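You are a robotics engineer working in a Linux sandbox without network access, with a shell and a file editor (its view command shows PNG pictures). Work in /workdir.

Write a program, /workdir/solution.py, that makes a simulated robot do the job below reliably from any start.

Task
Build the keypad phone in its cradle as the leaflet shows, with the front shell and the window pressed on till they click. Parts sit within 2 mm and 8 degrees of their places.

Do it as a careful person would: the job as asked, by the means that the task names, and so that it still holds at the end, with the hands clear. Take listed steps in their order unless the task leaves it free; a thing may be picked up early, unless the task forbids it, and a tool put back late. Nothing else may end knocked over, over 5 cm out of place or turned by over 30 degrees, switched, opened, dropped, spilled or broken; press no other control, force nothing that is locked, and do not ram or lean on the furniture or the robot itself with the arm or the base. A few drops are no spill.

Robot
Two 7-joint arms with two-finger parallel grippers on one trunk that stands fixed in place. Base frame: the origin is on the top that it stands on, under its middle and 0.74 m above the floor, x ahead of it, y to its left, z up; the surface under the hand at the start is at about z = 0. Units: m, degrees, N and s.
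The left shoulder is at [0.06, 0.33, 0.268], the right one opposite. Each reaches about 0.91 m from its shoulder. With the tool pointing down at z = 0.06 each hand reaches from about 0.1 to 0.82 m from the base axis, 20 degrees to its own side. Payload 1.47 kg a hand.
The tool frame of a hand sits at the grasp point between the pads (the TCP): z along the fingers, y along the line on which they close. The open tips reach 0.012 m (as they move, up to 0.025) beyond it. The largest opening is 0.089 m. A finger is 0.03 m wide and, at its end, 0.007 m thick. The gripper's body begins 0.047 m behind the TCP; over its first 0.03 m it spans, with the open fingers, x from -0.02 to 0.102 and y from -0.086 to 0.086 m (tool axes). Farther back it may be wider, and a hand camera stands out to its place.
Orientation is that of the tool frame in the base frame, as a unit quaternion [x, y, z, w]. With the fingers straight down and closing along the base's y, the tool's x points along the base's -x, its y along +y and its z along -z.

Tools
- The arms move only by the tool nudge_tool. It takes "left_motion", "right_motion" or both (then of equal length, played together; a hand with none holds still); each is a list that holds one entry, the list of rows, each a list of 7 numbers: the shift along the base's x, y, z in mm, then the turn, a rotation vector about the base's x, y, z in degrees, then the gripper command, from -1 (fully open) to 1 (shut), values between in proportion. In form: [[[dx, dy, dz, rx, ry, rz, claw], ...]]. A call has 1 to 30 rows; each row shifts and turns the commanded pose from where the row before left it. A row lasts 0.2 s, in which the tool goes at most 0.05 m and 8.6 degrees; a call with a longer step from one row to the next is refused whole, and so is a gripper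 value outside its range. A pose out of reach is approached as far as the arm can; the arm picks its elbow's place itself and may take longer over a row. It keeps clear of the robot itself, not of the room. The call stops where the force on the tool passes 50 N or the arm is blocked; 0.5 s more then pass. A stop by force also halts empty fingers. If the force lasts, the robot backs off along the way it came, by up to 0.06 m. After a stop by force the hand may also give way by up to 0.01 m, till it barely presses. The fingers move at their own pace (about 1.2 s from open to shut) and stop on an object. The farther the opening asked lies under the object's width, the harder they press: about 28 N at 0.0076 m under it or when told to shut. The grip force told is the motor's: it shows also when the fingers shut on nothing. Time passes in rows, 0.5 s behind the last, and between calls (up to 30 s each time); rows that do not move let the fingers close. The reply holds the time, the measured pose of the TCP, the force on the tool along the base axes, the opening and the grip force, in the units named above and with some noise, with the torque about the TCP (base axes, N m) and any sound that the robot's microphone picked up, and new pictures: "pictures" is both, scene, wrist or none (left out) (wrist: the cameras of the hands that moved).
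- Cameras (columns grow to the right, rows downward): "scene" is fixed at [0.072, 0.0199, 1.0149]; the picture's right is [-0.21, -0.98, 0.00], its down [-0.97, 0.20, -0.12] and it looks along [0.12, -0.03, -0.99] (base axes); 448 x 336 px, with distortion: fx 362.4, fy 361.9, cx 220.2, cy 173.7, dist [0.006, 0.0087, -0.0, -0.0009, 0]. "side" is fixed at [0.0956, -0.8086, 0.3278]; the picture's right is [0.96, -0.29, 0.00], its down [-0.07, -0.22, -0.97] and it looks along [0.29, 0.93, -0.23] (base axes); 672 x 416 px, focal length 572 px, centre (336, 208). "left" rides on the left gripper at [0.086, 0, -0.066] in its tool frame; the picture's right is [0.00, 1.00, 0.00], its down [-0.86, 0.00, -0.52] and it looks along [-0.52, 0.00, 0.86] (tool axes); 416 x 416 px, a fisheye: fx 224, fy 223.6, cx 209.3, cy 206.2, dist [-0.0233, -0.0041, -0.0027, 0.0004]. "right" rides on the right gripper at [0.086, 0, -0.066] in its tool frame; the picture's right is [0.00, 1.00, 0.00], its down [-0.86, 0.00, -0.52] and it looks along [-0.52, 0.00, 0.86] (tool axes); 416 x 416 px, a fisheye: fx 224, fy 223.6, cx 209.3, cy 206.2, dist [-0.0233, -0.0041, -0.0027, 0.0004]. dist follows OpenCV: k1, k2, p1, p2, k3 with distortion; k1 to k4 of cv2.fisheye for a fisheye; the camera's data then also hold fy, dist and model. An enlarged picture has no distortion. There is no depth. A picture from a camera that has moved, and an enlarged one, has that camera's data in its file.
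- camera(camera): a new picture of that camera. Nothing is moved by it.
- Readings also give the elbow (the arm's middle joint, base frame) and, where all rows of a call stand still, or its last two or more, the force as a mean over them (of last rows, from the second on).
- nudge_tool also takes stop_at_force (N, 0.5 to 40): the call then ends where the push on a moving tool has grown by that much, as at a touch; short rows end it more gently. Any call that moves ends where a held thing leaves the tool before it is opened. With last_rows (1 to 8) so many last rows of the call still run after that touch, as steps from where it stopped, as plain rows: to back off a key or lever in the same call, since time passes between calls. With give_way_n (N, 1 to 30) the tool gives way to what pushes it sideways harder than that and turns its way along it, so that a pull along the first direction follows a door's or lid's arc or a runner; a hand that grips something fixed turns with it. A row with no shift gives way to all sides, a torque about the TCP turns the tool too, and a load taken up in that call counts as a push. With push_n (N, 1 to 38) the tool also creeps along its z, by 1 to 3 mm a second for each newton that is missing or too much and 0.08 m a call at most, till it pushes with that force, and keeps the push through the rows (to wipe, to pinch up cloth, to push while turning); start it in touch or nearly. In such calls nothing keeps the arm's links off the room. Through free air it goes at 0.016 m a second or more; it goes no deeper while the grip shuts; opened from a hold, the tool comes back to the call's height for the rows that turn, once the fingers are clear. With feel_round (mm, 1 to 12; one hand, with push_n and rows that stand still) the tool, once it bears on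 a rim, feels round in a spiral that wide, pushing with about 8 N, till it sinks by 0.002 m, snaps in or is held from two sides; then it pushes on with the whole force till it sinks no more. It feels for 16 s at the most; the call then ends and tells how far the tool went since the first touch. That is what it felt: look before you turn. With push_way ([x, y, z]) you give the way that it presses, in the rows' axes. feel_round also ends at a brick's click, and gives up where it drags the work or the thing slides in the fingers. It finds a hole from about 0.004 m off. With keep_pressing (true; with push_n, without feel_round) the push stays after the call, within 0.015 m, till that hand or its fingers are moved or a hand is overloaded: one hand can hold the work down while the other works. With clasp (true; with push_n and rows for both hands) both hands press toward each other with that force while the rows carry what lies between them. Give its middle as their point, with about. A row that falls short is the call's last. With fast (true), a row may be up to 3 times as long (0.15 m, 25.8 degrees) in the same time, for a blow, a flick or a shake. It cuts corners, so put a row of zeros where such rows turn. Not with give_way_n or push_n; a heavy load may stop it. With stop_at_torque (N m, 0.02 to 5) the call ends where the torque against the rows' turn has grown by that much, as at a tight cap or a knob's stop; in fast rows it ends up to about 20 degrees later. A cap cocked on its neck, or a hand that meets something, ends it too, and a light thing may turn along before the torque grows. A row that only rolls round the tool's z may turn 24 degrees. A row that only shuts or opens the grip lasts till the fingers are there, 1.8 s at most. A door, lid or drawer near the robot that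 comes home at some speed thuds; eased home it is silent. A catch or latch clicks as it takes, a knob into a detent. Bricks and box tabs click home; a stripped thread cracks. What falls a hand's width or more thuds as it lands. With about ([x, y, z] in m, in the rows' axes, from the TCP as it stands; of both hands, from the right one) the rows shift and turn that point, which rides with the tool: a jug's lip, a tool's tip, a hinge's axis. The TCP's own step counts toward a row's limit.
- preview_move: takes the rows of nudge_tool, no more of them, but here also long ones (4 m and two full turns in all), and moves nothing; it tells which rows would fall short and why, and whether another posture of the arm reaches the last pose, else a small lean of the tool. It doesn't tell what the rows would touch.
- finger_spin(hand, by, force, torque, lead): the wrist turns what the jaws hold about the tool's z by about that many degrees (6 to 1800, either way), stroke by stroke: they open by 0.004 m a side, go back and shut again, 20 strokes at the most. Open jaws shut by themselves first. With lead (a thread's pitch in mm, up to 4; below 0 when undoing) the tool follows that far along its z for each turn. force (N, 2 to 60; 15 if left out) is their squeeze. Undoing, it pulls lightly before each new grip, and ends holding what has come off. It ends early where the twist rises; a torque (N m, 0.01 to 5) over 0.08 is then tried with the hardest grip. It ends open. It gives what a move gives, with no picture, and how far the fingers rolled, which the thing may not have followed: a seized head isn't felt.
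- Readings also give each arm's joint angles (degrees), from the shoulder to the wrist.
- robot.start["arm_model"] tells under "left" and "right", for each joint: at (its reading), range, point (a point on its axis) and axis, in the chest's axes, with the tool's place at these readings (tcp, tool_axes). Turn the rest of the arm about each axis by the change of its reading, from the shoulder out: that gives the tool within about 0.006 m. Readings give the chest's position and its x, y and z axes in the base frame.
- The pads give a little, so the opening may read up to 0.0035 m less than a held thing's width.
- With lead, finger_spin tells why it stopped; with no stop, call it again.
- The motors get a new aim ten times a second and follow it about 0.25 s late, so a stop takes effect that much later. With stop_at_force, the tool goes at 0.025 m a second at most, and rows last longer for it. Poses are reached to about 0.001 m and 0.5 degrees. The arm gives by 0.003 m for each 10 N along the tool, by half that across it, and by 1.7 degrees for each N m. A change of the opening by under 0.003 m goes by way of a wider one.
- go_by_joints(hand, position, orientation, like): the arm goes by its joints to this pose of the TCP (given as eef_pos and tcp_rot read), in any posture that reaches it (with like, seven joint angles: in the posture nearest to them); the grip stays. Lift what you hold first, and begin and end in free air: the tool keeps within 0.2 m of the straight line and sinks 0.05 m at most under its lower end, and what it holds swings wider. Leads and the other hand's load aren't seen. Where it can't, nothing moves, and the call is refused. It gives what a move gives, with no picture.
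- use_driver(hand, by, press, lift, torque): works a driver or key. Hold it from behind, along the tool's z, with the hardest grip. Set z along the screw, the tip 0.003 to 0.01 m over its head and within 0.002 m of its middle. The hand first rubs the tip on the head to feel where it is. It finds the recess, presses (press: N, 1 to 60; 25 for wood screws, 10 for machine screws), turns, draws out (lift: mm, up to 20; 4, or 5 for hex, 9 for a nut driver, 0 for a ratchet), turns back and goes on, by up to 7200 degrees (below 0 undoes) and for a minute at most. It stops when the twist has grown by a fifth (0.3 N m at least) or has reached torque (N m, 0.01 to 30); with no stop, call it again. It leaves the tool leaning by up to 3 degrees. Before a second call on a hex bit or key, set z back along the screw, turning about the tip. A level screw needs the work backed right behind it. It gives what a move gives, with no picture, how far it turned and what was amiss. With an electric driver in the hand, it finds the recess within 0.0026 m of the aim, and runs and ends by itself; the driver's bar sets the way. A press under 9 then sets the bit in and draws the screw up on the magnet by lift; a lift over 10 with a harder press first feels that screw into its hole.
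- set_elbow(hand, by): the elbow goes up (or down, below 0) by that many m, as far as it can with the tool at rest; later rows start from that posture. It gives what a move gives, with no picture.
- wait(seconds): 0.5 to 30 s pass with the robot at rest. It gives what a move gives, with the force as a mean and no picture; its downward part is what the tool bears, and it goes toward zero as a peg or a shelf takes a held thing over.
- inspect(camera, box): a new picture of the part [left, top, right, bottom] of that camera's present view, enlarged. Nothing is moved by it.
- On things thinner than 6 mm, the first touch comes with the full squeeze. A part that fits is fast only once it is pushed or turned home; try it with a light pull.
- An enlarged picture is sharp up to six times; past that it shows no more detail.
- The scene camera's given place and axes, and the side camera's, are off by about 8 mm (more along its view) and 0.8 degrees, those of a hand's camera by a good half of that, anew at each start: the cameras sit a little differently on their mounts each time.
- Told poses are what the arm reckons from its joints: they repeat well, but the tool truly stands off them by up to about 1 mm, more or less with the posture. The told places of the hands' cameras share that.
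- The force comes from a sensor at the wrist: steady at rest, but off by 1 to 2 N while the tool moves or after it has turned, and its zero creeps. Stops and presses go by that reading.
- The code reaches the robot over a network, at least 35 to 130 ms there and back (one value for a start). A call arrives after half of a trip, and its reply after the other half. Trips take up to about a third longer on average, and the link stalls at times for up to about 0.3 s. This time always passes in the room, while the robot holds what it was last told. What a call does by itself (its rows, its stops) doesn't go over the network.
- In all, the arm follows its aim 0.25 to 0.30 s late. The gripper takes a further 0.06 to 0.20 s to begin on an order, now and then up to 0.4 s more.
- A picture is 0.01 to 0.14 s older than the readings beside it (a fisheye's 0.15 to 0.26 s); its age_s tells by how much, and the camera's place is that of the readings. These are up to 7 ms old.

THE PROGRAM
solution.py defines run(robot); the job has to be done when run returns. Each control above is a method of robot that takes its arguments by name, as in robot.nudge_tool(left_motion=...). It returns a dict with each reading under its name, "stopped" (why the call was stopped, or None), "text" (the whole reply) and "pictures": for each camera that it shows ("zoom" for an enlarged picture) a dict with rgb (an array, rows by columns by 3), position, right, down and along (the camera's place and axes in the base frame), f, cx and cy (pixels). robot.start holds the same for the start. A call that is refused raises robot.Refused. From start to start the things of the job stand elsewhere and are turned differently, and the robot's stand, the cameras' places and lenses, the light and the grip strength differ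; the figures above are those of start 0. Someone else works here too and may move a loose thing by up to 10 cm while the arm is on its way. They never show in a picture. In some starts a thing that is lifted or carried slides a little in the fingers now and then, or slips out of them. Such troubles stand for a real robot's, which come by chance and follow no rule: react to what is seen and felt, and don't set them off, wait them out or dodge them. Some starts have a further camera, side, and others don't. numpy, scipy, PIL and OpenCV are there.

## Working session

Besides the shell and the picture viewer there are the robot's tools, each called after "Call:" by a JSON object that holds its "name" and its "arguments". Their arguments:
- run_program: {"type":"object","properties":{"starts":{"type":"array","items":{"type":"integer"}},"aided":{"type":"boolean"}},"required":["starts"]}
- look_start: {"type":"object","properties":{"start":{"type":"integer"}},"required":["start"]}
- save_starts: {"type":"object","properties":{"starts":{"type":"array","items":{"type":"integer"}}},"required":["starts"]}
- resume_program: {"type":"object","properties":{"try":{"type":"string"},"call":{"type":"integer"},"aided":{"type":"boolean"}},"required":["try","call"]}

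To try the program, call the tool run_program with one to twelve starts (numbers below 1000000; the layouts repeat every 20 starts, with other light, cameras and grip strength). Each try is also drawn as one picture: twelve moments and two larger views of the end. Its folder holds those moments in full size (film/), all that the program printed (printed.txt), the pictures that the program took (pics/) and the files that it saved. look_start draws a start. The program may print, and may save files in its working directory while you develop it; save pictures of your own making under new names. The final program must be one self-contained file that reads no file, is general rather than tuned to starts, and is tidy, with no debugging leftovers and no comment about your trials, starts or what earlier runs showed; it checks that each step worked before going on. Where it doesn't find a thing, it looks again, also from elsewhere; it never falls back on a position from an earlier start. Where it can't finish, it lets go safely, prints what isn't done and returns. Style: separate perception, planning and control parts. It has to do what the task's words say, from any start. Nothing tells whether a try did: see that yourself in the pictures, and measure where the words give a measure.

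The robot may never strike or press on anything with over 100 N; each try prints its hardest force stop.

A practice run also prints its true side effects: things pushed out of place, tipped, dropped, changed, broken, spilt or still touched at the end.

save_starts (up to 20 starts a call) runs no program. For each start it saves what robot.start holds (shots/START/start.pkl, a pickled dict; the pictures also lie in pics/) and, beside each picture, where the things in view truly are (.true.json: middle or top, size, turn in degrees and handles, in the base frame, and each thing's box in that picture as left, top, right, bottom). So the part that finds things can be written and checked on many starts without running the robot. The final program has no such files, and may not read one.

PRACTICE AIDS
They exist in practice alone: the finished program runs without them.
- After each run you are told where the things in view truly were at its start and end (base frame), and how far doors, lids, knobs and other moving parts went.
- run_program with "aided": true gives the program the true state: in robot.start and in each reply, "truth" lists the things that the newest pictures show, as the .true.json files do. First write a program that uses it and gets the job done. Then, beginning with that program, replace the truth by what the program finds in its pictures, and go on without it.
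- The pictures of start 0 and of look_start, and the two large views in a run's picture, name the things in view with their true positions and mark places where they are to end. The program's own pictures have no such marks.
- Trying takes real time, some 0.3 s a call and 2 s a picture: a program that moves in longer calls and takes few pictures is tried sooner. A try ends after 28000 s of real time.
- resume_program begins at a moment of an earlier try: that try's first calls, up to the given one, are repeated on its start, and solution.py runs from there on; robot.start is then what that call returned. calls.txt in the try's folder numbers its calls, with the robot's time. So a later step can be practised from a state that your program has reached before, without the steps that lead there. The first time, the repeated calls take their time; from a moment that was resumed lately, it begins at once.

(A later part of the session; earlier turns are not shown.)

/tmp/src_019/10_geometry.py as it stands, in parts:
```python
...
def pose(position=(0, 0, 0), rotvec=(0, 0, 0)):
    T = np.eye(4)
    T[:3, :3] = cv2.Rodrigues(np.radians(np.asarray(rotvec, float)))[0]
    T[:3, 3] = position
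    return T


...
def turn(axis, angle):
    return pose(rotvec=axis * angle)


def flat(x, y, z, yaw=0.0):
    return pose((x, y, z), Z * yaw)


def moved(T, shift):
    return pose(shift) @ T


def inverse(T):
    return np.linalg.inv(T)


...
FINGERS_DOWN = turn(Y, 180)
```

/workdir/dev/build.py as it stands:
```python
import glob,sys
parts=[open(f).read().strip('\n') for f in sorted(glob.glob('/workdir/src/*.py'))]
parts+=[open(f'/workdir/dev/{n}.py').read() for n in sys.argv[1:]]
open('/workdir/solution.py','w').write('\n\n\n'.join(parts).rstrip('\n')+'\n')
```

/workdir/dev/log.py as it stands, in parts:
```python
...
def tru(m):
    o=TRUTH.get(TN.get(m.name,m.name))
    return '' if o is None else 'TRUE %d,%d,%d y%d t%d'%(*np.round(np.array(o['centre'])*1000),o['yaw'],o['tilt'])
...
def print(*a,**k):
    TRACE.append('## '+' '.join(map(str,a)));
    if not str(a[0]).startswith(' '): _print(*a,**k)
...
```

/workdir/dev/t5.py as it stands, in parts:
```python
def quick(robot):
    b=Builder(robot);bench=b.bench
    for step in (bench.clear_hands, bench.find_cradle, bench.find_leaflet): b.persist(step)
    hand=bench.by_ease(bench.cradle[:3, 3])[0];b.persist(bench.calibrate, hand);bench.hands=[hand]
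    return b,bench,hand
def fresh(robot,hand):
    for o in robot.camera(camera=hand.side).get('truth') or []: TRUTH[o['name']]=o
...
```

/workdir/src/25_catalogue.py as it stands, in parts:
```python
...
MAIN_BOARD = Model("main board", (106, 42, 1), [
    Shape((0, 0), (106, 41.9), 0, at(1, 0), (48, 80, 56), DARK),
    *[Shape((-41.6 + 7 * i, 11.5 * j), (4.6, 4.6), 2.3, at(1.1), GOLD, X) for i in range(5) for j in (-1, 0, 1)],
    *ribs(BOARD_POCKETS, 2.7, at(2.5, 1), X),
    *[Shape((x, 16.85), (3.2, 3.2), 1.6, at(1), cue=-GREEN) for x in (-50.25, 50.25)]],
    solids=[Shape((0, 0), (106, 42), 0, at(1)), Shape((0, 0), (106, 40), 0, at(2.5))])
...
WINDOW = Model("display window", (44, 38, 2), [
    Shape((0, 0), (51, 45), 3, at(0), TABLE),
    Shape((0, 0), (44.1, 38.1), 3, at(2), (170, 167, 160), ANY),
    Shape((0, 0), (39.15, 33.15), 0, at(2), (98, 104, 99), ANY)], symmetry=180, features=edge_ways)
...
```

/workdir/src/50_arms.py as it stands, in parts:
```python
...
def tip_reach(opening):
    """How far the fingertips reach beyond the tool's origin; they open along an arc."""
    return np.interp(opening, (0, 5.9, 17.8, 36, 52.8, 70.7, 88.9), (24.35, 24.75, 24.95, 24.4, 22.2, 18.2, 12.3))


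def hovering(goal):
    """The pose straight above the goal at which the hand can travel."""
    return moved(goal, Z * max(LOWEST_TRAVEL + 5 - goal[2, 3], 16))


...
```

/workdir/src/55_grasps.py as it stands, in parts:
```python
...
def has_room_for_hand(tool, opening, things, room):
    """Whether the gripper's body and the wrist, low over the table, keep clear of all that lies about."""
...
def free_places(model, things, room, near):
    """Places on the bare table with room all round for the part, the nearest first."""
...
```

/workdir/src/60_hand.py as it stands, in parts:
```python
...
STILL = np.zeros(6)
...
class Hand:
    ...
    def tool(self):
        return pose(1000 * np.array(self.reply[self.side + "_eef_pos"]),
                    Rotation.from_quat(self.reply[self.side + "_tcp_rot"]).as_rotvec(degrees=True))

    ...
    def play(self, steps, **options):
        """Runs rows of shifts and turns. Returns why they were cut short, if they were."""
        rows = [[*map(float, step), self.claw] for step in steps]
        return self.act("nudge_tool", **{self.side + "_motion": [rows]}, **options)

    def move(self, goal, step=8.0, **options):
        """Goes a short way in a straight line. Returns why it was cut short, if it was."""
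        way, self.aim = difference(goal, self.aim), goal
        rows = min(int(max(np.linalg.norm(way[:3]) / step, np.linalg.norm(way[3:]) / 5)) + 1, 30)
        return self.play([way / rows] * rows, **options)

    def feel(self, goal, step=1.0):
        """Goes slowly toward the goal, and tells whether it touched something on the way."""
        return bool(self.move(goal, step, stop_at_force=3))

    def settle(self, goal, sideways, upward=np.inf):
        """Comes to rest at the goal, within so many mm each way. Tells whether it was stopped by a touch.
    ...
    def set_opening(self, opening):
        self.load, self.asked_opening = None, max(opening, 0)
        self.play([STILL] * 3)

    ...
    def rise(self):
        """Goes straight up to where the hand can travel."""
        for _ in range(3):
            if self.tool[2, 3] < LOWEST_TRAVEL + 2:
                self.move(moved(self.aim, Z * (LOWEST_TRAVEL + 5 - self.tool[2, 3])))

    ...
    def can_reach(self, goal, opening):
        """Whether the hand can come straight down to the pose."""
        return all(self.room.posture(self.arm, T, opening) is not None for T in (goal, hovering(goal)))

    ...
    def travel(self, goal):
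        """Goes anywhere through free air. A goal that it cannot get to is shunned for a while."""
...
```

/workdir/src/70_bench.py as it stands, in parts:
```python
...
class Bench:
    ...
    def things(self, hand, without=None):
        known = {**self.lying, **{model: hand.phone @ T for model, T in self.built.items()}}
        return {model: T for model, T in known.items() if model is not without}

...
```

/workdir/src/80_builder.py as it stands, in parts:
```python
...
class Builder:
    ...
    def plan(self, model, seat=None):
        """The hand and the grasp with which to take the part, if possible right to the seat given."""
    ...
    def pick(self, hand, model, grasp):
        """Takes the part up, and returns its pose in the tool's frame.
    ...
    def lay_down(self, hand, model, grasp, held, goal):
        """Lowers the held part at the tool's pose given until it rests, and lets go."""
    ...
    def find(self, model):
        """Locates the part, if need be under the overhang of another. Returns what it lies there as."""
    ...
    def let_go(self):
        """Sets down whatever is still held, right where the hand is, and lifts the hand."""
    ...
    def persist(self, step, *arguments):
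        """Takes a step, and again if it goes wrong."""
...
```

Call:
{"name": "run_program", "arguments": {"starts": [23,28,26,34], "aided": true}}

```text
start 23: the program ran to its end; ended at 412 s after 273 calls; force stops 0; side effects: none; picture: runs/023_start23/film.png
truly, at the start (base frame, m): antenna block middle [0.239, 0.449, 0.003], turned 32.0 degrees; loudspeaker middle [0.144, 0.179, 0.003], turned 101.0 degrees; vibration motor middle [0.174, 0.11, 0.003], turned -96.0 degrees; grey battery middle [0.187, 0.48, 0.003], turned -82.0 degrees; main board middle [0.292, 0.305, 0.013], turned -93.0 degrees; key mat middle [0.228, -0.124, 0.015], turned -98.0 degrees; small display middle [0.239, -0.039, 0.014], turned -98.0 degrees; earpiece middle [0.376, 0.069, 0.002], turned 161.0 degrees; front shell middle [0.357, -0.101, 0.011], turned -98.0 degrees; display window middle [0.302, -0.053, 0.013], turned -98.0 degrees; leaflet middle [0.531, 0.198, 0.133], turned -87.0 degrees; back shell middle [0.243, 0.12, 0.018], turned -90.0 degrees; parts board middle [0.244, 0.308, 0.006], turned -93.0 degrees; parts board middle [0.295, -0.093, 0.006], turned -98.0 degrees
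truly, at the end (base frame, m): antenna block middle [0.239, 0.449, 0.003], turned 32.0 degrees; loudspeaker middle [0.144, 0.179, 0.003], turned 101.0 degrees; vibration motor middle [0.174, 0.11, 0.003], turned -96.0 degrees; grey battery middle [0.187, 0.48, 0.003], turned -82.0 degrees; main board middle [0.292, 0.305, 0.013], turned -93.0 degrees; key mat middle [0.228, -0.124, 0.015], turned -98.0 degrees; small display middle [0.239, -0.039, 0.014], turned -98.0 degrees; earpiece middle [0.376, 0.069, 0.002], turned 161.0 degrees; front shell middle [0.357, -0.101, 0.011], turned -98.0 degrees; display window middle [0.169, 0.018, 0.001], turned -101.0 degrees; back shell middle [0.243, 0.12, 0.018], turned -90.0 degrees; parts board middle [0.295, -0.093, 0.006], turned -98.0 degrees; parts board middle [0.244, 0.308, 0.006], turned -93.0 degrees; leaflet middle [0.531, 0.198, 0.133], turned -87.0 degrees; connector bracket middle [0.315, -0.349, 0.007], turned -90.0 degrees; new screen middle [0.231, -0.415, 0.012], turned -90.0 degrees
laid down display window
EXC the left arm has no clear way
EXC the left arm has no clear way
EXC the left arm has no clear way
EXC the left arm has no clear way
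EXC the left arm has no clear way
EXC the left arm has no clear way
EXC the left arm has no clear way
EXC the left arm has no clear way
EXC the left arm has no clear way
real 568

start 28: the program ran to its end; ended at 411 s after 257 calls; force stops 0; side effects: none; picture: runs/023_start28/film.png
truly, at the start (base frame, m): antenna block middle [0.194, 0.1, 0.003], turned -20.0 degrees; loudspeaker middle [0.248, 0.158, 0.003], turned -1.0 degrees; camera module middle [0.422, 0.085, 0.003], turned -170.0 degrees; vibration motor middle [0.447, -0.064, 0.003], turned 135.0 degrees; grey battery middle [0.249, 0.227, 0.006], turned -83.0 degrees; main board middle [0.359, 0.36, 0.013], turned -75.0 degrees; key mat middle [0.247, -0.133, 0.015], turned -82.0 degrees; small display middle [0.236, -0.049, 0.014], turned -82.0 degrees; earpiece middle [0.445, 0.201, 0.002], turned 117.0 degrees; front shell middle [0.366, -0.077, 0.011], turned -82.0 degrees; display window middle [0.3, -0.045, 0.013], turned -82.0 degrees; parts board middle [0.303, -0.085, 0.006], turned -82.0 degrees; parts board middle [0.312, 0.348, 0.006], turned -75.0 degrees; leaflet middle [0.605, 0.073, 0.133], turned -93.0 degrees; back shell middle [0.293, 0.12, 0.018], turned -90.0 degrees; connector bracket middle [0.365, -0.349, 0.007], turned -90.0 degrees
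truly, at the end (base frame, m): antenna block middle [0.194, 0.1, 0.003], turned -20.0 degrees; loudspeaker middle [0.248, 0.158, 0.003], turned -1.0 degrees; camera module middle [0.422, 0.085, 0.003], turned -170.0 degrees; vibration motor middle [0.447, -0.064, 0.003], turned 135.0 degrees; grey battery middle [0.249, 0.227, 0.006], turned -83.0 degrees; main board middle [0.359, 0.36, 0.013], turned -75.0 degrees; key mat middle [0.247, -0.133, 0.015], turned -82.0 degrees; small display middle [0.236, -0.049, 0.014], turned -82.0 degrees; earpiece middle [0.445, 0.201, 0.002], turned 117.0 degrees; front shell middle [0.366, -0.077, 0.011], turned -82.0 degrees; display window middle [0.175, 0.043, 0.001], turned -82.0 degrees; back shell middle [0.293, 0.12, 0.018], turned -90.0 degrees; parts board middle [0.303, -0.085, 0.006], turned -82.0 degrees; parts board middle [0.312, 0.348, 0.006], turned -75.0 degrees; leaflet middle [0.605, 0.073, 0.133], turned -93.0 degrees; connector bracket middle [0.365, -0.349, 0.007], turned -90.0 degrees
laid down display window
EXC the left arm has no clear way
EXC the left arm has no clear way
EXC the left arm has no clear way
EXC the left arm has no clear way
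EXC the left arm has no clear way
EXC the left arm has no clear way
EXC the left arm has no clear way
EXC the left arm has no clear way
EXC the left arm has no clear way
real 563

start 26: the program ran to its end; ended at 401 s after 269 calls; force stops 0; side effects: none; picture: runs/023_start26/film.png
truly, at the start (base frame, m): antenna block middle [0.344, 0.078, 0.003], turned 51.0 degrees; loudspeaker middle [0.269, 0.337, 0.008], turned -36.0 degrees; camera module middle [0.297, 0.199, 0.008], turned 165.0 degrees; vibration motor middle [0.372, 0.019, 0.003], turned 51.0 degrees; grey battery middle [0.178, -0.004, 0.003], turned 87.0 degrees; main board middle [0.321, 0.266, 0.013], turned -73.0 degrees; key mat middle [0.149, -0.205, 0.015], turned -103.0 degrees; small display middle [0.168, -0.122, 0.014], turned -103.0 degrees; earpiece middle [0.21, -0.085, 0.005], turned 3.0 degrees; front shell middle [0.28, -0.193, 0.011], turned -103.0 degrees; display window middle [0.229, -0.141, 0.013], turned -103.0 degrees; leaflet middle [0.571, -0.02, 0.133], turned -96.0 degrees; parts board middle [0.275, 0.252, 0.006], turned -73.0 degrees; back shell middle [0.293, 0.02, 0.018], turned -90.0 degrees; parts board middle [0.218, -0.18, 0.006], turned -103.0 degrees; connector bracket middle [0.365, -0.449, 0.007], turned -90.0 degrees
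truly, at the end (base frame, m): antenna block middle [0.344, 0.078, 0.003], turned 51.0 degrees; loudspeaker middle [0.269, 0.337, 0.008], turned -36.0 degrees; camera module middle [0.297, 0.199, 0.008], turned 165.0 degrees; vibration motor middle [0.372, 0.019, 0.003], turned 51.0 degrees; grey battery middle [0.178, -0.004, 0.003], turned 87.0 degrees; main board middle [0.138, 0.147, 0.001], turned -73.0 degrees; key mat middle [0.149, -0.205, 0.015], turned -103.0 degrees; small display middle [0.168, -0.122, 0.014], turned -103.0 degrees; earpiece middle [0.21, -0.085, 0.005], turned 3.0 degrees; front shell middle [0.28, -0.193, 0.011], turned -103.0 degrees; display window middle [0.229, -0.141, 0.013], turned -103.0 degrees; parts board middle [0.275, 0.252, 0.006], turned -73.0 degrees; back shell middle [0.293, 0.02, 0.018], turned -90.0 degrees; parts board middle [0.218, -0.18, 0.006], turned -103.0 degrees
laid down main board
EXC the right arm has no clear way
EXC the right arm has no clear way
EXC the right arm has no clear way
EXC the right arm has no clear way
EXC the right arm has no clear way
EXC the right arm has no clear way
EXC the right arm has no clear way
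EXC the right arm has no clear way
EXC the right arm has no clear way
real 556

start 34: the program ran to its end; ended at 476 s after 306 calls; force stops 0; side effects: none; picture: runs/023_start34/film.png
truly, at the start (base frame, m): antenna block middle [0.273, 0.202, 0.008], turned 87.0 degrees; loudspeaker middle [0.286, 0.371, 0.003], turned -56.0 degrees; camera module middle [0.368, 0.151, 0.008], turned 1.0 degrees; vibration motor middle [0.377, 0.004, 0.003], turned -45.0 degrees; grey battery middle [0.321, 0.287, 0.006], turned -119.0 degrees; main board middle [0.334, 0.186, 0.013], turned -91.0 degrees; key mat middle [0.17, -0.196, 0.015], turned -122.0 degrees; small display middle [0.215, -0.124, 0.014], turned -122.0 degrees; earpiece middle [0.426, 0.039, 0.002], turned 46.0 degrees; front shell middle [0.298, -0.228, 0.011], turned -122.0 degrees; display window middle [0.267, -0.162, 0.013], turned -122.0 degrees; leaflet middle [0.569, -0.025, 0.133], turned -93.0 degrees; back shell middle [0.293, 0.02, 0.018], turned -90.0 degrees; parts board middle [0.244, -0.195, 0.006], turned -122.0 degrees; parts board middle [0.286, 0.187, 0.006], turned -91.0 degrees
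truly, at the end (base frame, m): antenna block middle [0.273, 0.202, 0.008], turned 87.0 degrees; loudspeaker middle [0.286, 0.371, 0.003], turned -56.0 degrees; vibration motor middle [0.377, 0.004, 0.003], turned -45.0 degrees; grey battery middle [0.321, 0.287, 0.006], turned -119.0 degrees; main board middle [0.201, -0.002, 0.001], turned -91.0 degrees; key mat middle [0.17, -0.196, 0.015], turned -122.0 degrees; small display middle [0.215, -0.124, 0.014], turned -122.0 degrees; earpiece middle [0.426, 0.039, 0.002], turned 46.0 degrees; front shell middle [0.298, -0.228, 0.011], turned -122.0 degrees; display window middle [0.267, -0.162, 0.013], turned -122.0 degrees; back shell middle [0.293, 0.02, 0.018], turned -90.0 degrees; parts board middle [0.244, -0.195, 0.006], turned -122.0 degrees; parts board middle [0.286, 0.187, 0.006], turned -91.0 degrees; leaflet middle [0.569, -0.025, 0.133], turned -93.0 degrees
laid down main board
push 6 sq 1.0 on 0.0 z 23.8 23.5 24.6 F6 -> 41.2 g0.4 -> 41.2 g0.2 -> 41.2 g0.0 TRUE 194,1,1 y-91 t0
push 12 sq 1.0 on 0.0 z 24.0 23.7 24.2 F9 -> 42.1 g3.9 -> 41.2 g0.5 -> 40.7 g0.0 TRUE 195,1,1 y-91 t0
push 24 sq 1.0 on 0.0 z 23.8 22.8 24.5 F28 -> 42.3 g8.5 -> 40.5 g0.0 -> 40.5 g0.0 TRUE 195,-1,1 y-91 t0
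push 3 sq 3.5 on 0.0 z 23.9 23.8 26.3 F3 -> 38.4 g0.6 -> 38.0 g0.1 -> 38.0 g0.0 TRUE 196,0,1 y-91 t0
push 6 sq 3.5 on 0.0 z 23.9 23.8 27.0 F-0 -> 38.4 g0.0 -> 38.4 g0.0 -> 38.4 g0.0 TRUE 197,-1,1 y-91 t0
push 6 sq 4.5 on 0.0 z 23.9 23.7 26.5 F4 -> 37.5 g0.9 -> 37.3 g0.3 -> 37.3 g0.1 TRUE 198,-1,1 y-91 t0
push 12 sq 4.5 on 0.0 z 23.8 23.6 25.5 F11 -> 38.4 g3.1 -> 37.3 g0.1 -> 37.3 g0.0 TRUE 200,-2,1 y-91 t0
push 12 sq 6.0 on 0.0 z 23.8 23.6 25.3 F11 -> 39.1 g10.7 -> 34.5 g0.0 -> 36.1 g0.0 TRUE 202,-2,1 y-91 t0
push 24 sq 4.5 on 0.0 z 24.0 23.3 24.6 F25 -> 39.6 g7.9 -> 36.3 g0.1 -> 36.8 g0.1 TRUE 202,-2,1 y-91 t0
real 647
```

```bash
cd /workdir && for s in 23 28 26; do echo $s; grep -B4 "! the .* no clear way" runs/023_start$s/trace.txt | grep -v "^##" | sed -E 's/^[0-9]+ . nudge +\[[^]]*\] *//; s/pos \[ *[-0-9.]+ +[-0-9.]+ +([-0-9.]+) *\]/z\1/; s/F \[.*, (.*)\] open/F\1/; s/push_n//' | tr -s ' ' | tr '\n' '|' | sed 's/--|/\n/g'; echo; done; cat /tmp/ev0.txt /tmp/ev1.txt | cut -c1-200
```

```text
23
{'': 6} z24. F6.0 42.4/41.5 g0 |{'': 6} z24.5 F6.8 37.5/37.0 g1 |z46.6 F-0.7 37.3/37.0 g0 |z63.9 F-0.2 37.3/37.0 g0 |
{'': 12} z23.8 F12.2 42.1/41.5 g2 |{'': 12} z24.6 F13.2 36.7/37.0 g4 |z26.3 F0.0 38.3/37.0 g1 stopped in row 6 (left hand): the held thing left the tool; the commanded p |z63.4 F0.4 37.3/37.0 g0 |
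{'': 24} z23.7 F23.3 43.2/41.5 g5 |{'': 24} z24.7 F7.2 36.5/37.0 g4 stopped in row 2 (left hand): the held thing left the tool; the commanded p |z48.8 F0.0 37.3/37.0 g0 |z64. F-0.1 37.3/37.0 g0 |
{'': 6} z24.2 F5.8 41.6/41.5 g1 |{'': 6} z26.2 F6.4 35.1/36.0 g2 |z27.8 F-0.2 38.3/36.0 g1 stopped in row 4 (left hand): the held thing left the tool; the commanded p |z62.2 F-0.4 35.6/36.0 g0 |
{'': 12} z23.7 F11.6 42.1/41.5 g1 |{'': 12} z25.6 F12.9 35.1/36.0 g2 |z26.6 F0.2 37.5/36.0 g0 stopped in row 3 (left hand): the held thing left the tool; the commanded p |z62.9 F0.2 36.5/36.0 g0 |
{'': 24} z23.7 F25.2 43.5/41.5 g5 |{'': 24} z24.4 F24.0 37.3/36.0 g5 |z26.4 F0.7 35.9/36.0 g0 stopped in row 8 (left hand): the held thing left the tool; the commanded p |z62.9 F-0.4 35.9/36.0 g0 |
{'': 12} z24. F12.7 41.6/41.5 g2 |{'': 12} z25.6 F8.8 35.6/35.0 g1 |z26.8 F0.0 34.8/35.0 g0 stopped in row 5 (left hand): the held thing left the tool; the commanded p |z62.3 F-0.5 34.8/35.0 g0 |
{'': 24} z23.6 F24.6 42.9/41.5 g6 |{'': 24} z24.7 F22.5 35.6/34.0 g8 |z29.1 F-0.3 36.7/34.0 g0 stopped in row 9 (left hand): the held thing left the tool; the commanded p |z62.8 F-0.7 34.0/34.0 g0 |
{'': 3} z23.9 F2.8 42.1/41.5 g0 |{'': 3} z26.1 F3.0 35.9/36.5 g0 |z49.2 F-0.2 35.6/36.5 g0 |z63.2 F-0.3 35.6/36.5 g0 |
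28
{'': 6} z24.5 F6.1 42.1/41.5 g0 |{'': 6} z25.2 F4.8 36.7/37.0 g2 |z47.3 F-0.2 36.0/37.0 g0 |z63.6 F0.0 36.0/37.0 g0 |
{'': 12} z24.6 F12.1 42.1/41.5 g2 |{'': 12} z25.3 F15.2 36.7/37.0 g3 |z27.9 F-0.3 40.0/37.0 g0 stopped in row 7 (left hand): the held thing left the tool; the commanded p |z63.2 F-0.5 36.7/37.0 g0 |
{'': 24} z24.3 F24.4 43.2/41.5 g6 |{'': 24} z24.8 F22.6 38.2/37.0 g4 |z27.2 F0.0 33.1/37.0 g0 stopped in row 5 (left hand): the held thing left the tool; the commanded p |z63.3 F-0.3 36.7/37.0 g0 |
{'': 6} z24.4 F6.0 42.1/41.5 g1 |{'': 6} z27.5 F-0.1 35.6/36.0 g0 stopped in row 4 (left hand): the held thing left the tool; the commanded p |z52.2 F-0.2 35.6/36.0 g0 |z63.6 F-0.2 35.6/36.0 g0 |
{'': 12} z24.5 F11.7 42.5/41.5 g2 |{'': 12} z25.7 F13.7 37.1/36.0 g3 |z27.1 F1.7 36.0/36.0 g0 stopped in row 5 (left hand): the held thing left the tool; the commanded p |z62.7 F-0.4 36.0/36.0 g0 |
{'': 24} z24.2 F23.4 43.2/41.5 g4 |{'': 24} z24.8 F25.0 37.1/36.0 g4 |z27.1 F0.1 38.9/36.0 g0 stopped in row 8 (left hand): the held thing left the tool; the commanded p |z63.8 F-0.2 35.6/36.0 g0 |
{'': 12} z25. F11.6 42.8/41.5 g2 |{'': 12} z27. F12.2 33.5/35.0 g3 |z27.9 F-0.2 38.5/35.0 g0 stopped in row 5 (left hand): the held thing left the tool; the commanded p |z63.6 F-0.4 34.6/35.0 g0 |
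{'': 24} z24.2 F24.0 43.6/41.5 g5 |{'': 24} z25.3 F24.9 35.6/34.0 g6 |z29.4 F0.0 33.5/34.0 g0 stopped in row 9 (left hand): the held thing left the tool; the commanded p |z62.9 F-0.3 33.5/34.0 g0 |
{'': 3} z24.6 F3.3 41.8/41.5 g0 |{'': 3} z25.5 F3.4 36.7/36.5 g0 |z49. F0.2 36.7/36.5 g0 |z62.8 F0.0 36.7/36.5 g0 |
26
{'': 6} z23.2 F6.6 46.4/45.5 g1 |{'': 6} z23.9 F6.2 40.8/41.0 g2 |z45.8 F0.2 40.3/41.0 g0 |z63.5 F0.0 40.3/41.0 g0 |
{'': 12} z23.3 F13.5 46.4/45.5 g2 |{'': 12} z24.5 F0.8 40.8/41.0 g0 stopped in row 2 (right hand): the held thing left the tool; the commanded |z48.1 F-0.4 40.8/41.0 g0 |z64.6 F0.1 40.8/41.0 g0 |
{'': 24} z23.3 F22.2 46.7/45.5 g5 |{'': 24} z23.9 F24.4 42.4/41.0 g7 |z24.8 F1.9 40.0/41.0 g0 stopped in row 3 (right hand): the held thing left the tool; the commanded |z62.6 F-0.1 41.3/41.0 g0 |
{'': 3} z23.6 F2.7 45.1/45.5 g0 |{'': 3} z25.7 F0.6 38.7/38.5 g0 stopped in row 6 (right hand): the held thing left the tool; the commanded |z50.1 F0.2 38.7/38.5 g0 |z62.7 F0.0 38.7/38.5 g0 |
{'': 6} z23.4 F6.6 46.1/45.5 g1 |{'': 6} z25.3 F5.9 38.7/38.5 g2 |z47. F-0.2 38.1/38.5 g0 |z62.7 F0.0 38.1/38.5 g0 |
{'': 6} z23.4 F5.5 45.1/45.5 g1 |{'': 6} z26.3 F6.8 36.8/37.5 g1 |z26.5 F0.9 36.8/37.5 g0 stopped in row 3 (right hand): the held thing left the tool; the commanded |z63.9 F0.1 36.8/37.5 g0 |
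{'': 12} z23.3 F12.7 46.7/45.5 g3 |{'': 12} z25.2 F13.1 38.4/37.5 g4 |z26.7 F0.2 36.8/37.5 g0 stopped in row 6 (right hand): the held thing left the tool; the commanded |z63.2 F-0.2 36.8/37.5 g0 |
{'': 12} z23.5 F8.9 46.4/45.5 g2 |{'': 12} z26.4 F12.3 36.8/36.0 g4 |z27.1 F1.0 35.2/36.0 g0 stopped in row 3 (right hand): the held thing left the tool; the commanded |z62.6 F-0.2 35.2/36.0 g0 |
{'': 24} z23. F24.0 47.2/45.5 g5 |{'': 24} z24.4 F23.3 39.7/37.5 g6 |z26.6 F1.0 37.1/37.5 g0 stopped in row 8 (right hand): the held thing left the tool; the commanded |z62.6 F0.1 37.1/37.5 g0 |
XX ('018_37', 85) loudspeak n1 sc [0.4  0.57 0.51 0.51] sup [0.41 0.71 0.81] [311.77  85.08  -3.8 ] y114.2 t0.4 BOX[ 5. 14. 22.] | [426. 463.   7.] y-180 t46 ABSENT
XX ('018_38', 112) antenna b n1 sc [0.33 0.71 0.66 0.39] sup [0.73 0.88] [  22.19 -275.87   31.44] y-39.8 t5.7 BOX[ 5. 22.  7.] | [304. 280.   8.] y-4 t0 ABSENT
XX ('019_27', 74) antenna b n2 sc [0.82 0.75 0.68 0.63] sup [0.51 0.57 0.59 0.7 ]  | [108.  20.   3.] y41 t0 
XX ('019_27', 165) antenna b n2 sc [0.79 0.69 0.6  0.59] sup [0.5  0.3  0.5  0.67]  | [108.  20.   3.] y41 t0 
XX ('019_34', 110) earpiece n2 sc [0.88 0.51 0.39 0.42] sup [0.67] [427.37  40.34   0.71] y44.9 t9.8 | [426.  39.   2.] y46 t0 
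XX ('019_39', 64) loudspeak n1 sc [0.24 0.59 0.5  0.56] sup [0.48 0.36 0.51]  | [186. 208.   7.] y-26 t90 
XX ('019_39', 77) loudspeak n2 sc [0.51 0.5  0.51 0.5 ] sup [0.34 0.61 0.74 0.73] [308.57 101.38  27.23] y89.8 t29.3 BOX[ 5. 22. 14.] | [186. 208.   7.] y-26 t90 ABSENT
XX ('019_39', 162) loudspeak n1 sc [0.33 0.8  0.63 0.67] sup [0.63 0.69 0.69]  | [186. 208.   7.] y-26 t90 
XX ('021_22', 52) camera mo n2 sc [0.32 0.48 0.56] sup [0.72 0.84]  | [293. 240.   5.] y-50 t90 
XX ('021_22', 60) camera mo n2 sc [0.21 0.48 0.59] sup [0.62 0.9 ]  | [293. 239.   5.] y-49 t90 
XX ('021_22', 120) earpiece n2 sc [0.68 0.71 0.64 0.53] sup [0.58 0.91 0.92 0.69]  | [232.  18.   4.] y58 t150 
XX ('021_22', 125) display w n2 sc [0.59] sup [0.98] [173.85  20.21   0.35] y115.2 t0.2 | [282. -94.  13.] y-65 t0 ABSENT
XX ('021_22', 137) main boar n2 sc [0.59] sup [0.92] [ 114.2 -139.8    0.9] y-78.6 t0.6 | [292. 370.  13.] y-78 t0 ABSENT
XX ('021_22', 143) display n2 sc [0.48] sup [0.82] [373.32 419.83  -0.21] y-65.4 t0.4 | [ 222. -116.   14.] y-65 t0 ABSENT
XX ('021_28', 53) vibration n2 sc [0.54 0.77 0.7  0.63] sup [0.6  1.   0.89 0.63] [216.06 118.74   0.67] y2.4 t5.8 BOX[ 6.4 13.   5. ] | [217. 120.   5.] y-90 t150 
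XX ('021_28', 61) vibration n2 sc [0.89 0.34 0.37 0.39] sup [0.84] [215.07 118.82   0.85] y91.9 t10.1 | [215. 120.   3.] y-89 t0 
XX ('021_28', 67) camera mo n2 sc [0.37 0.68 0.49] sup [0.82 0.53]  | [376. 148.   3.] y99 t180 
XX ('021_28', 121) earpiece n2 sc [0.55 0.5  0.53 0.43] sup [0.64 0.8  0.96]  | [213.  80.   3.] y-110 t90 
XX ('021_34', 60) vibration n2 sc [0.52 0.73 0.67 0.62] sup [0.62 0.82 0.83 0.44] [213.22  18.3    0.3 ] y-92.1 t22.8 BOX[ 5.  13.   6.4] | [213.  20.   3.] y-2 t90 
192 cases 19 bad 578 s
XX ('018_37', 145) loudspeak n1 sc [0.45 0.63 0.57 0.51] sup [0.69 0.81 0.64] [170.86 135.96   9.16] y-155.7 t19.9 BOX[ 5. 22. 14.] | [426. 463.   7.] y-180 t46 ABSENT
XX ('019_27', 86) antenna b n2 sc [0.85 0.73 0.63 0.57] sup [0.52 0.56 0.54 0.7 ]  | [108.  20.   3.] y41 t0 
XX ('019_27', 88) antenna b n1 sc [0.31 0.54 0.66 0.5 ] sup [0.86 0.86 0.78] [ 210.98 -134.23   30.21] y0.0 t2.0 BOX[ 7. 22.  5.] | [108.  20.   3.] y41 t0 ABSENT
XX ('019_36', 57) vibration n2 sc [0.64 0.58 0.55 0.51] sup [0.28 0.62 0.73 0.68] [ 329.11 -553.24   23.58] y0.1 t4.2 BOX[ 5.  13.   6.4] | [ 24. 230.   3.] y-173 t0 ABSENT
XX ('019_39', 75) loudspeak n1 sc [0.23 0.74 0.65 0.64] sup [0.39 0.81 0.71] [183.62 207.68   5.7 ] y64.8 t5.5 BOX[ 5. 22. 14.] | [186. 208.   7.] y-26 t90 
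XX ('019_39', 91) loudspeak n2 sc [0.55 0.63 0.65 0.62] sup [0.27 0.66 0.68 0.72] [278.29 100.15  19.37] y89.8 t2.9 BOX[ 5. 14. 22.] | [186. 208.   7.] y-26 t90 ABSENT
XX ('019_39', 223) loudspeak n1 sc [0.32 0.77 0.65 0.7 ] sup [0.74 0.89 0.67]  | [186. 208.   7.] y-26 t90 
XX ('019_39', 254) loudspeak n1 sc [0.29 0.74 0.72 0.71] sup [0.68 0.88 0.98] [186.09 206.99   5.13] y63.2 t8.3 BOX[ 5. 14. 22.] | [186. 208.   7.] y-26 t90 
XX ('019_39', 287) loudspeak n1 sc [0.29 0.75 0.72 0.71] sup [0.71 0.88 0.93]  | [186. 208.   7.] y-26 t90 
XX ('019_57', 148) display w n2 sc [0.52] sup [0.74] [219.74 145.79  12.52] y114.3 t0.6 | [217. 145.  13.] y-65 t0 
XX ('021_22', 56) camera mo n2 sc [0.22 0.68 0.56] sup [0.88 0.32]  | [354.  18.   3.] y-95 t180 
XX ('021_22', 70) loudspeak n2 sc [0.27 0.71 0.62 0.61] sup [0.6  0.51 0.61]  | [254.   1.   7.] y-62 t90 
XX ('021_22', 108) earpiece n2 sc [0.52 0.51 0.58 0.46] sup [0.49 0.86 0.91 0.57]  | [294. 240.   3.] y-30 t90 
XX ('021_22', 116) earpiece n2 sc [0.53 0.51 0.58 0.48] sup [0.49 0.9  0.96 0.48]  | [294. 240.   3.] y148 t90 
XX ('021_22', 128) display w n2 sc [0.61] sup [1.] [173.73  19.96   0.61] y115.0 t0.1 | [282. -94.  13.] y-65 t0 ABSENT
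XX ('021_22', 134) main boar n2 sc [0.5] sup [0.94] [ 113.68 -139.38    0.25] y-78.8 t0.1 | [292. 370.  13.] y-78 t0 ABSENT
XX ('021_22', 146) display n2 sc [0.55] sup [0.9] [373.6  420.19   0.28] y-65.3 t0.4 | [ 222. -116.   14.] y-65 t0 ABSENT
XX ('021_28', 49) vibration n2 sc [0.52 0.78 0.72 0.64] sup [0.61 0.93 0.89 0.6 ] [214.44 119.04   0.61] y0.5 t0.1 BOX[ 6.4 13.   5. ] | [214. 120.   3.] y-90 t90 
XX ('021_28', 57) vibration n2 sc [0.53 0.79 0.73 0.63] sup [0.57 0.97 0.79 0.59] [214.4  118.85   0.19] y2.2 t1.1 BOX[ 6.4 13.   5. ] | [214. 120.   3.] y-88 t90 
XX ('021_28', 71) camera mo n2 sc [0.27 0.46 0.57] sup [0.73 0.84]  | [373. 159.   5.] y-37 t90 
XX ('021_28', 117) earpiece n2 sc [0.68 0.82 0.71 0.58] sup [0.53 0.77 0.92 0.62]  | [212. 163.   4.] y-63 t150 
XX ('021_34', 64) vibration n2 sc [0.55 0.73 0.68 0.59] sup [0.61 0.97 0.55 0.11] [212.65  18.87   0.17] y88.3 t5.7 BOX[ 6.4 13.   5. ] | [213.  17.   4.] y-2 t150 
XX ('021_34', 70) camera mo n2 sc [0.25 0.48 0.49] sup [0.44 0.51]  | [368. 151.   8.] y1 t0 
191 cases 23 bad 596 s
```

```bash
cd /workdir && python3 - <<'E'
s=open('/workdir/dev/t5.py').read()
s=s[:s.index('def run')]+'''def steep(T,w,pitch,heading,x0):
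    return T@flat(x0,0,0,heading)@FINGERS_DOWN@pose((2,0,0))@turn(Y,pitch)@pose((15,0,-tip_reach(w)))
def run(robot):
    b,bench,hand=quick(robot);b.persist(bench.survey)
    m=WINDOW if bench.cradle[1,3]>70 else MAIN_BOARD
    x0,w=(0,38) if m is WINDOW else (-4.5,42)
    b.find(m);hand,g=b.plan(m);held=b.pick(hand,m,g)
    others=bench.things(hand,without=m)
    def ok(T,h,p=65):
        G=steep(T,w,p,h,x0);return has_room_for_hand(G,w+6,others,bench.room) and hand.can_reach(hovering(G),w+6) and hand.can_reach(moved(G,(0,0,100)),w+6)
    T=next(flat(*p,y) for p in free_places(m,others,bench.room,hand.phone[:3,3]) for y in range(0,360,30) if hand.can_reach(flat(*p,y)@inverse(held),w+6) and (ok(flat(*p,y),0) or ok(flat(*p,y),180)))
    b.lay_down(hand,m,g,held,moved(T,3*Z)@inverse(held))
    trials=[(p,s) for p in (64,55,45) for s in ((2,5) if m is WINDOW else (1.5,4,7))]
    for pitch,sq in trials:
      try:
        b.find(m);T=bench.lying[m]
        hand.set_opening(w+5)
        h=next(h for h in (0,180) if ok(T,h,pitch));goal=steep(T,w,pitch,h,x0)
        hand.travel(hovering(goal))
        hand.settle(moved(goal,5*Z),0.5);hand.feel(moved(goal,-3*Z));z0=hand.tool[2,3]-goal[2,3]
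        hand.asked_opening=w-sq;hand.play([STILL]*6);z1=hand.tool[2,3]-goal[2,3]
        st=lambda:' -> %.1f g%.1f'%(hand.opening,hand.reply[hand.side+'_finger_force'])
        s='pitch %d h%d sq %.1f on %.1f z %.1f %.1f F%.0f'%(pitch,h,sq,T[2,3],z0,z1,hand.reply[hand.side+'_ft_force'][2])+st()
        hand.move(moved(hand.aim,Z*30),step=2);s+=st();hand.rise();fresh(robot,hand)
        print(s+st(),tru(m))
        hand.feel(moved(goal,1*Z),step=3);hand.set_opening(w+6);hand.rise()
      except (Mishap,StopIteration) as e:
        print('EXC',e);b.let_go()
'''
open('/workdir/dev/t5.py','w').write(s)
E
python3 dev/build.py t5 log
```

```text
(no output)
```

Call:
{"name": "run_program", "arguments": {"starts": [28,34], "aided": true}}

```text
start 28: the program ran to its end; ended at 288 s after 190 calls; force stops 0; side effects: none; picture: runs/024_start28/film.png
truly, at the start (base frame, m): antenna block middle [0.194, 0.1, 0.003], turned -20.0 degrees; loudspeaker middle [0.248, 0.158, 0.003], turned -1.0 degrees; camera module middle [0.422, 0.085, 0.003], turned -170.0 degrees; vibration motor middle [0.447, -0.064, 0.003], turned 135.0 degrees; grey battery middle [0.249, 0.227, 0.006], turned -83.0 degrees; main board middle [0.359, 0.36, 0.013], turned -75.0 degrees; key mat middle [0.247, -0.133, 0.015], turned -82.0 degrees; small display middle [0.236, -0.049, 0.014], turned -82.0 degrees; earpiece middle [0.445, 0.201, 0.002], turned 117.0 degrees; front shell middle [0.366, -0.077, 0.011], turned -82.0 degrees; display window middle [0.3, -0.045, 0.013], turned -82.0 degrees; parts board middle [0.303, -0.085, 0.006], turned -82.0 degrees; parts board middle [0.312, 0.348, 0.006], turned -75.0 degrees; leaflet middle [0.605, 0.073, 0.133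], turned -93.0 degrees; back shell middle [0.293, 0.12, 0.018], turned -90.0 degrees; connector bracket middle [0.365, -0.349, 0.007], turned -90.0 degrees
truly, at the end (base frame, m): antenna block middle [0.194, 0.1, 0.003], turned -20.0 degrees; loudspeaker middle [0.248, 0.158, 0.003], turned -1.0 degrees; camera module middle [0.422, 0.085, 0.003], turned -170.0 degrees; vibration motor middle [0.447, -0.064, 0.003], turned 135.0 degrees; grey battery middle [0.249, 0.227, 0.006], turned -83.0 degrees; main board middle [0.359, 0.36, 0.013], turned -75.0 degrees; key mat middle [0.247, -0.133, 0.015], turned -82.0 degrees; small display middle [0.236, -0.049, 0.014], turned -82.0 degrees; earpiece middle [0.445, 0.201, 0.002], turned 117.0 degrees; front shell middle [0.366, -0.077, 0.011], turned -82.0 degrees; display window middle [0.17, 0.04, 0.001], turned -120.0 degrees; back shell middle [0.293, 0.12, 0.018], turned -90.0 degrees; parts board middle [0.303, -0.085, 0.006], turned -82.0 degrees; parts board middle [0.312, 0.348, 0.006], turned -75.0 degrees; leaflet middle [0.605, 0.073, 0.133], turned -93.0 degrees; connector bracket middle [0.365, -0.349, 0.007], turned -90.0 degrees
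laid down display window
pitch 64 h0 sq 2.0 on 0.0 z -0.2 0.0 F1 -> 38.2 g5.3 -> 38.2 g5.0 -> 38.2 g4.7 TRUE 172,40,40 y-120 t0
pitch 64 h0 sq 5.0 on 0.0 z -0.1 0.1 F0 -> 38.2 g13.3 -> 38.2 g13.8 -> 38.2 g13.7 TRUE 172,40,39 y-120 t0
pitch 55 h0 sq 2.0 on 0.0 z -0.1 0.2 F2 -> 38.2 g4.4 -> 38.2 g4.4 -> 38.2 g3.6 TRUE 171,40,37 y-121 t0
pitch 55 h0 sq 5.0 on 0.0 z 0.1 0.5 F0 -> 38.2 g13.9 -> 38.2 g13.6 -> 38.2 g13.7 TRUE 171,41,37 y-120 t0
EXC 
EXC 
real 365

start 34: the program ran to its end; ended at 429 s after 263 calls; force stops 0; side effects: none; picture: runs/024_start34/film.png
truly, at the start (base frame, m): antenna block middle [0.273, 0.202, 0.008], turned 87.0 degrees; loudspeaker middle [0.286, 0.371, 0.003], turned -56.0 degrees; camera module middle [0.368, 0.151, 0.008], turned 1.0 degrees; vibration motor middle [0.377, 0.004, 0.003], turned -45.0 degrees; grey battery middle [0.321, 0.287, 0.006], turned -119.0 degrees; main board middle [0.334, 0.186, 0.013], turned -91.0 degrees; key mat middle [0.17, -0.196, 0.015], turned -122.0 degrees; small display middle [0.215, -0.124, 0.014], turned -122.0 degrees; earpiece middle [0.426, 0.039, 0.002], turned 46.0 degrees; front shell middle [0.298, -0.228, 0.011], turned -122.0 degrees; display window middle [0.267, -0.162, 0.013], turned -122.0 degrees; leaflet middle [0.569, -0.025, 0.133], turned -93.0 degrees; back shell middle [0.293, 0.02, 0.018], turned -90.0 degrees; parts board middle [0.244, -0.195, 0.006], turned -122.0 degrees; parts board middle [0.286, 0.187, 0.006], turned -91.0 degrees
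truly, at the end (base frame, m): antenna block middle [0.273, 0.202, 0.008], turned 87.0 degrees; loudspeaker middle [0.286, 0.371, 0.003], turned -56.0 degrees; camera module middle [0.368, 0.151, 0.008], turned 1.0 degrees; vibration motor middle [0.377, 0.004, 0.003], turned -45.0 degrees; grey battery middle [0.321, 0.287, 0.006], turned -119.0 degrees; main board middle [0.432, 0.317, 0.001], turned 30.0 degrees; key mat middle [0.17, -0.196, 0.015], turned -122.0 degrees; small display middle [0.215, -0.124, 0.014], turned -122.0 degrees; earpiece middle [0.426, 0.039, 0.002], turned 46.0 degrees; front shell middle [0.298, -0.228, 0.011], turned -122.0 degrees; display window middle [0.267, -0.162, 0.013], turned -122.0 degrees; parts board middle [0.286, 0.187, 0.006], turned -91.0 degrees; back shell middle [0.293, 0.02, 0.018], turned -90.0 degrees; leaflet middle [0.569, -0.025, 0.133], turned -93.0 degrees
laid down main board
pitch 64 h0 sq 1.5 on 0.0 z -0.1 0.2 F1 -> 42.1 g3.2 -> 42.1 g3.0 -> 42.1 g2.9 TRUE 433,319,40 y30 t0
pitch 64 h0 sq 4.0 on 0.0 z 0.2 0.5 F0 -> 42.1 g13.1 -> 42.1 g12.6 -> 42.1 g12.6 TRUE 433,319,40 y30 t0
pitch 64 h0 sq 7.0 on 0.0 z -0.0 0.4 F0 -> 42.1 g21.7 -> 42.1 g21.8 -> 42.1 g21.8 TRUE 433,319,39 y30 t0
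pitch 55 h0 sq 1.5 on 0.0 z -0.0 0.3 F-0 -> 42.1 g3.6 -> 42.1 g3.7 -> 42.1 g3.3 TRUE 433,319,39 y30 t0
pitch 55 h0 sq 4.0 on 0.0 z -0.0 0.5 F3 -> 41.6 g10.9 -> 41.6 g11.0 -> 41.6 g10.4 TRUE 434,319,39 y30 t0
pitch 55 h0 sq 7.0 on 0.0 z 0.2 0.6 F0 -> 40.0 g15.5 -> 40.0 g15.2 -> 40.0 g14.7 TRUE 433,318,38 y30 t0
pitch 45 h0 sq 1.5 on 0.0 z 0.1 0.6 F2 -> 41.6 g2.1 -> 41.6 g1.9 -> 41.6 g1.8 TRUE 433,318,36 y30 t0
pitch 45 h0 sq 4.0 on 0.0 z -0.1 0.5 F4 -> 41.6 g10.8 -> 41.6 g11.1 -> 41.6 g10.7 TRUE 433,318,36 y29 t0
pitch 45 h0 sq 7.0 on 0.0 z -0.0 0.7 F4 -> 40.0 g14.4 -> 40.0 g15.0 -> 40.0 g14.7 TRUE 432,317,35 y30 t0
real 540
```

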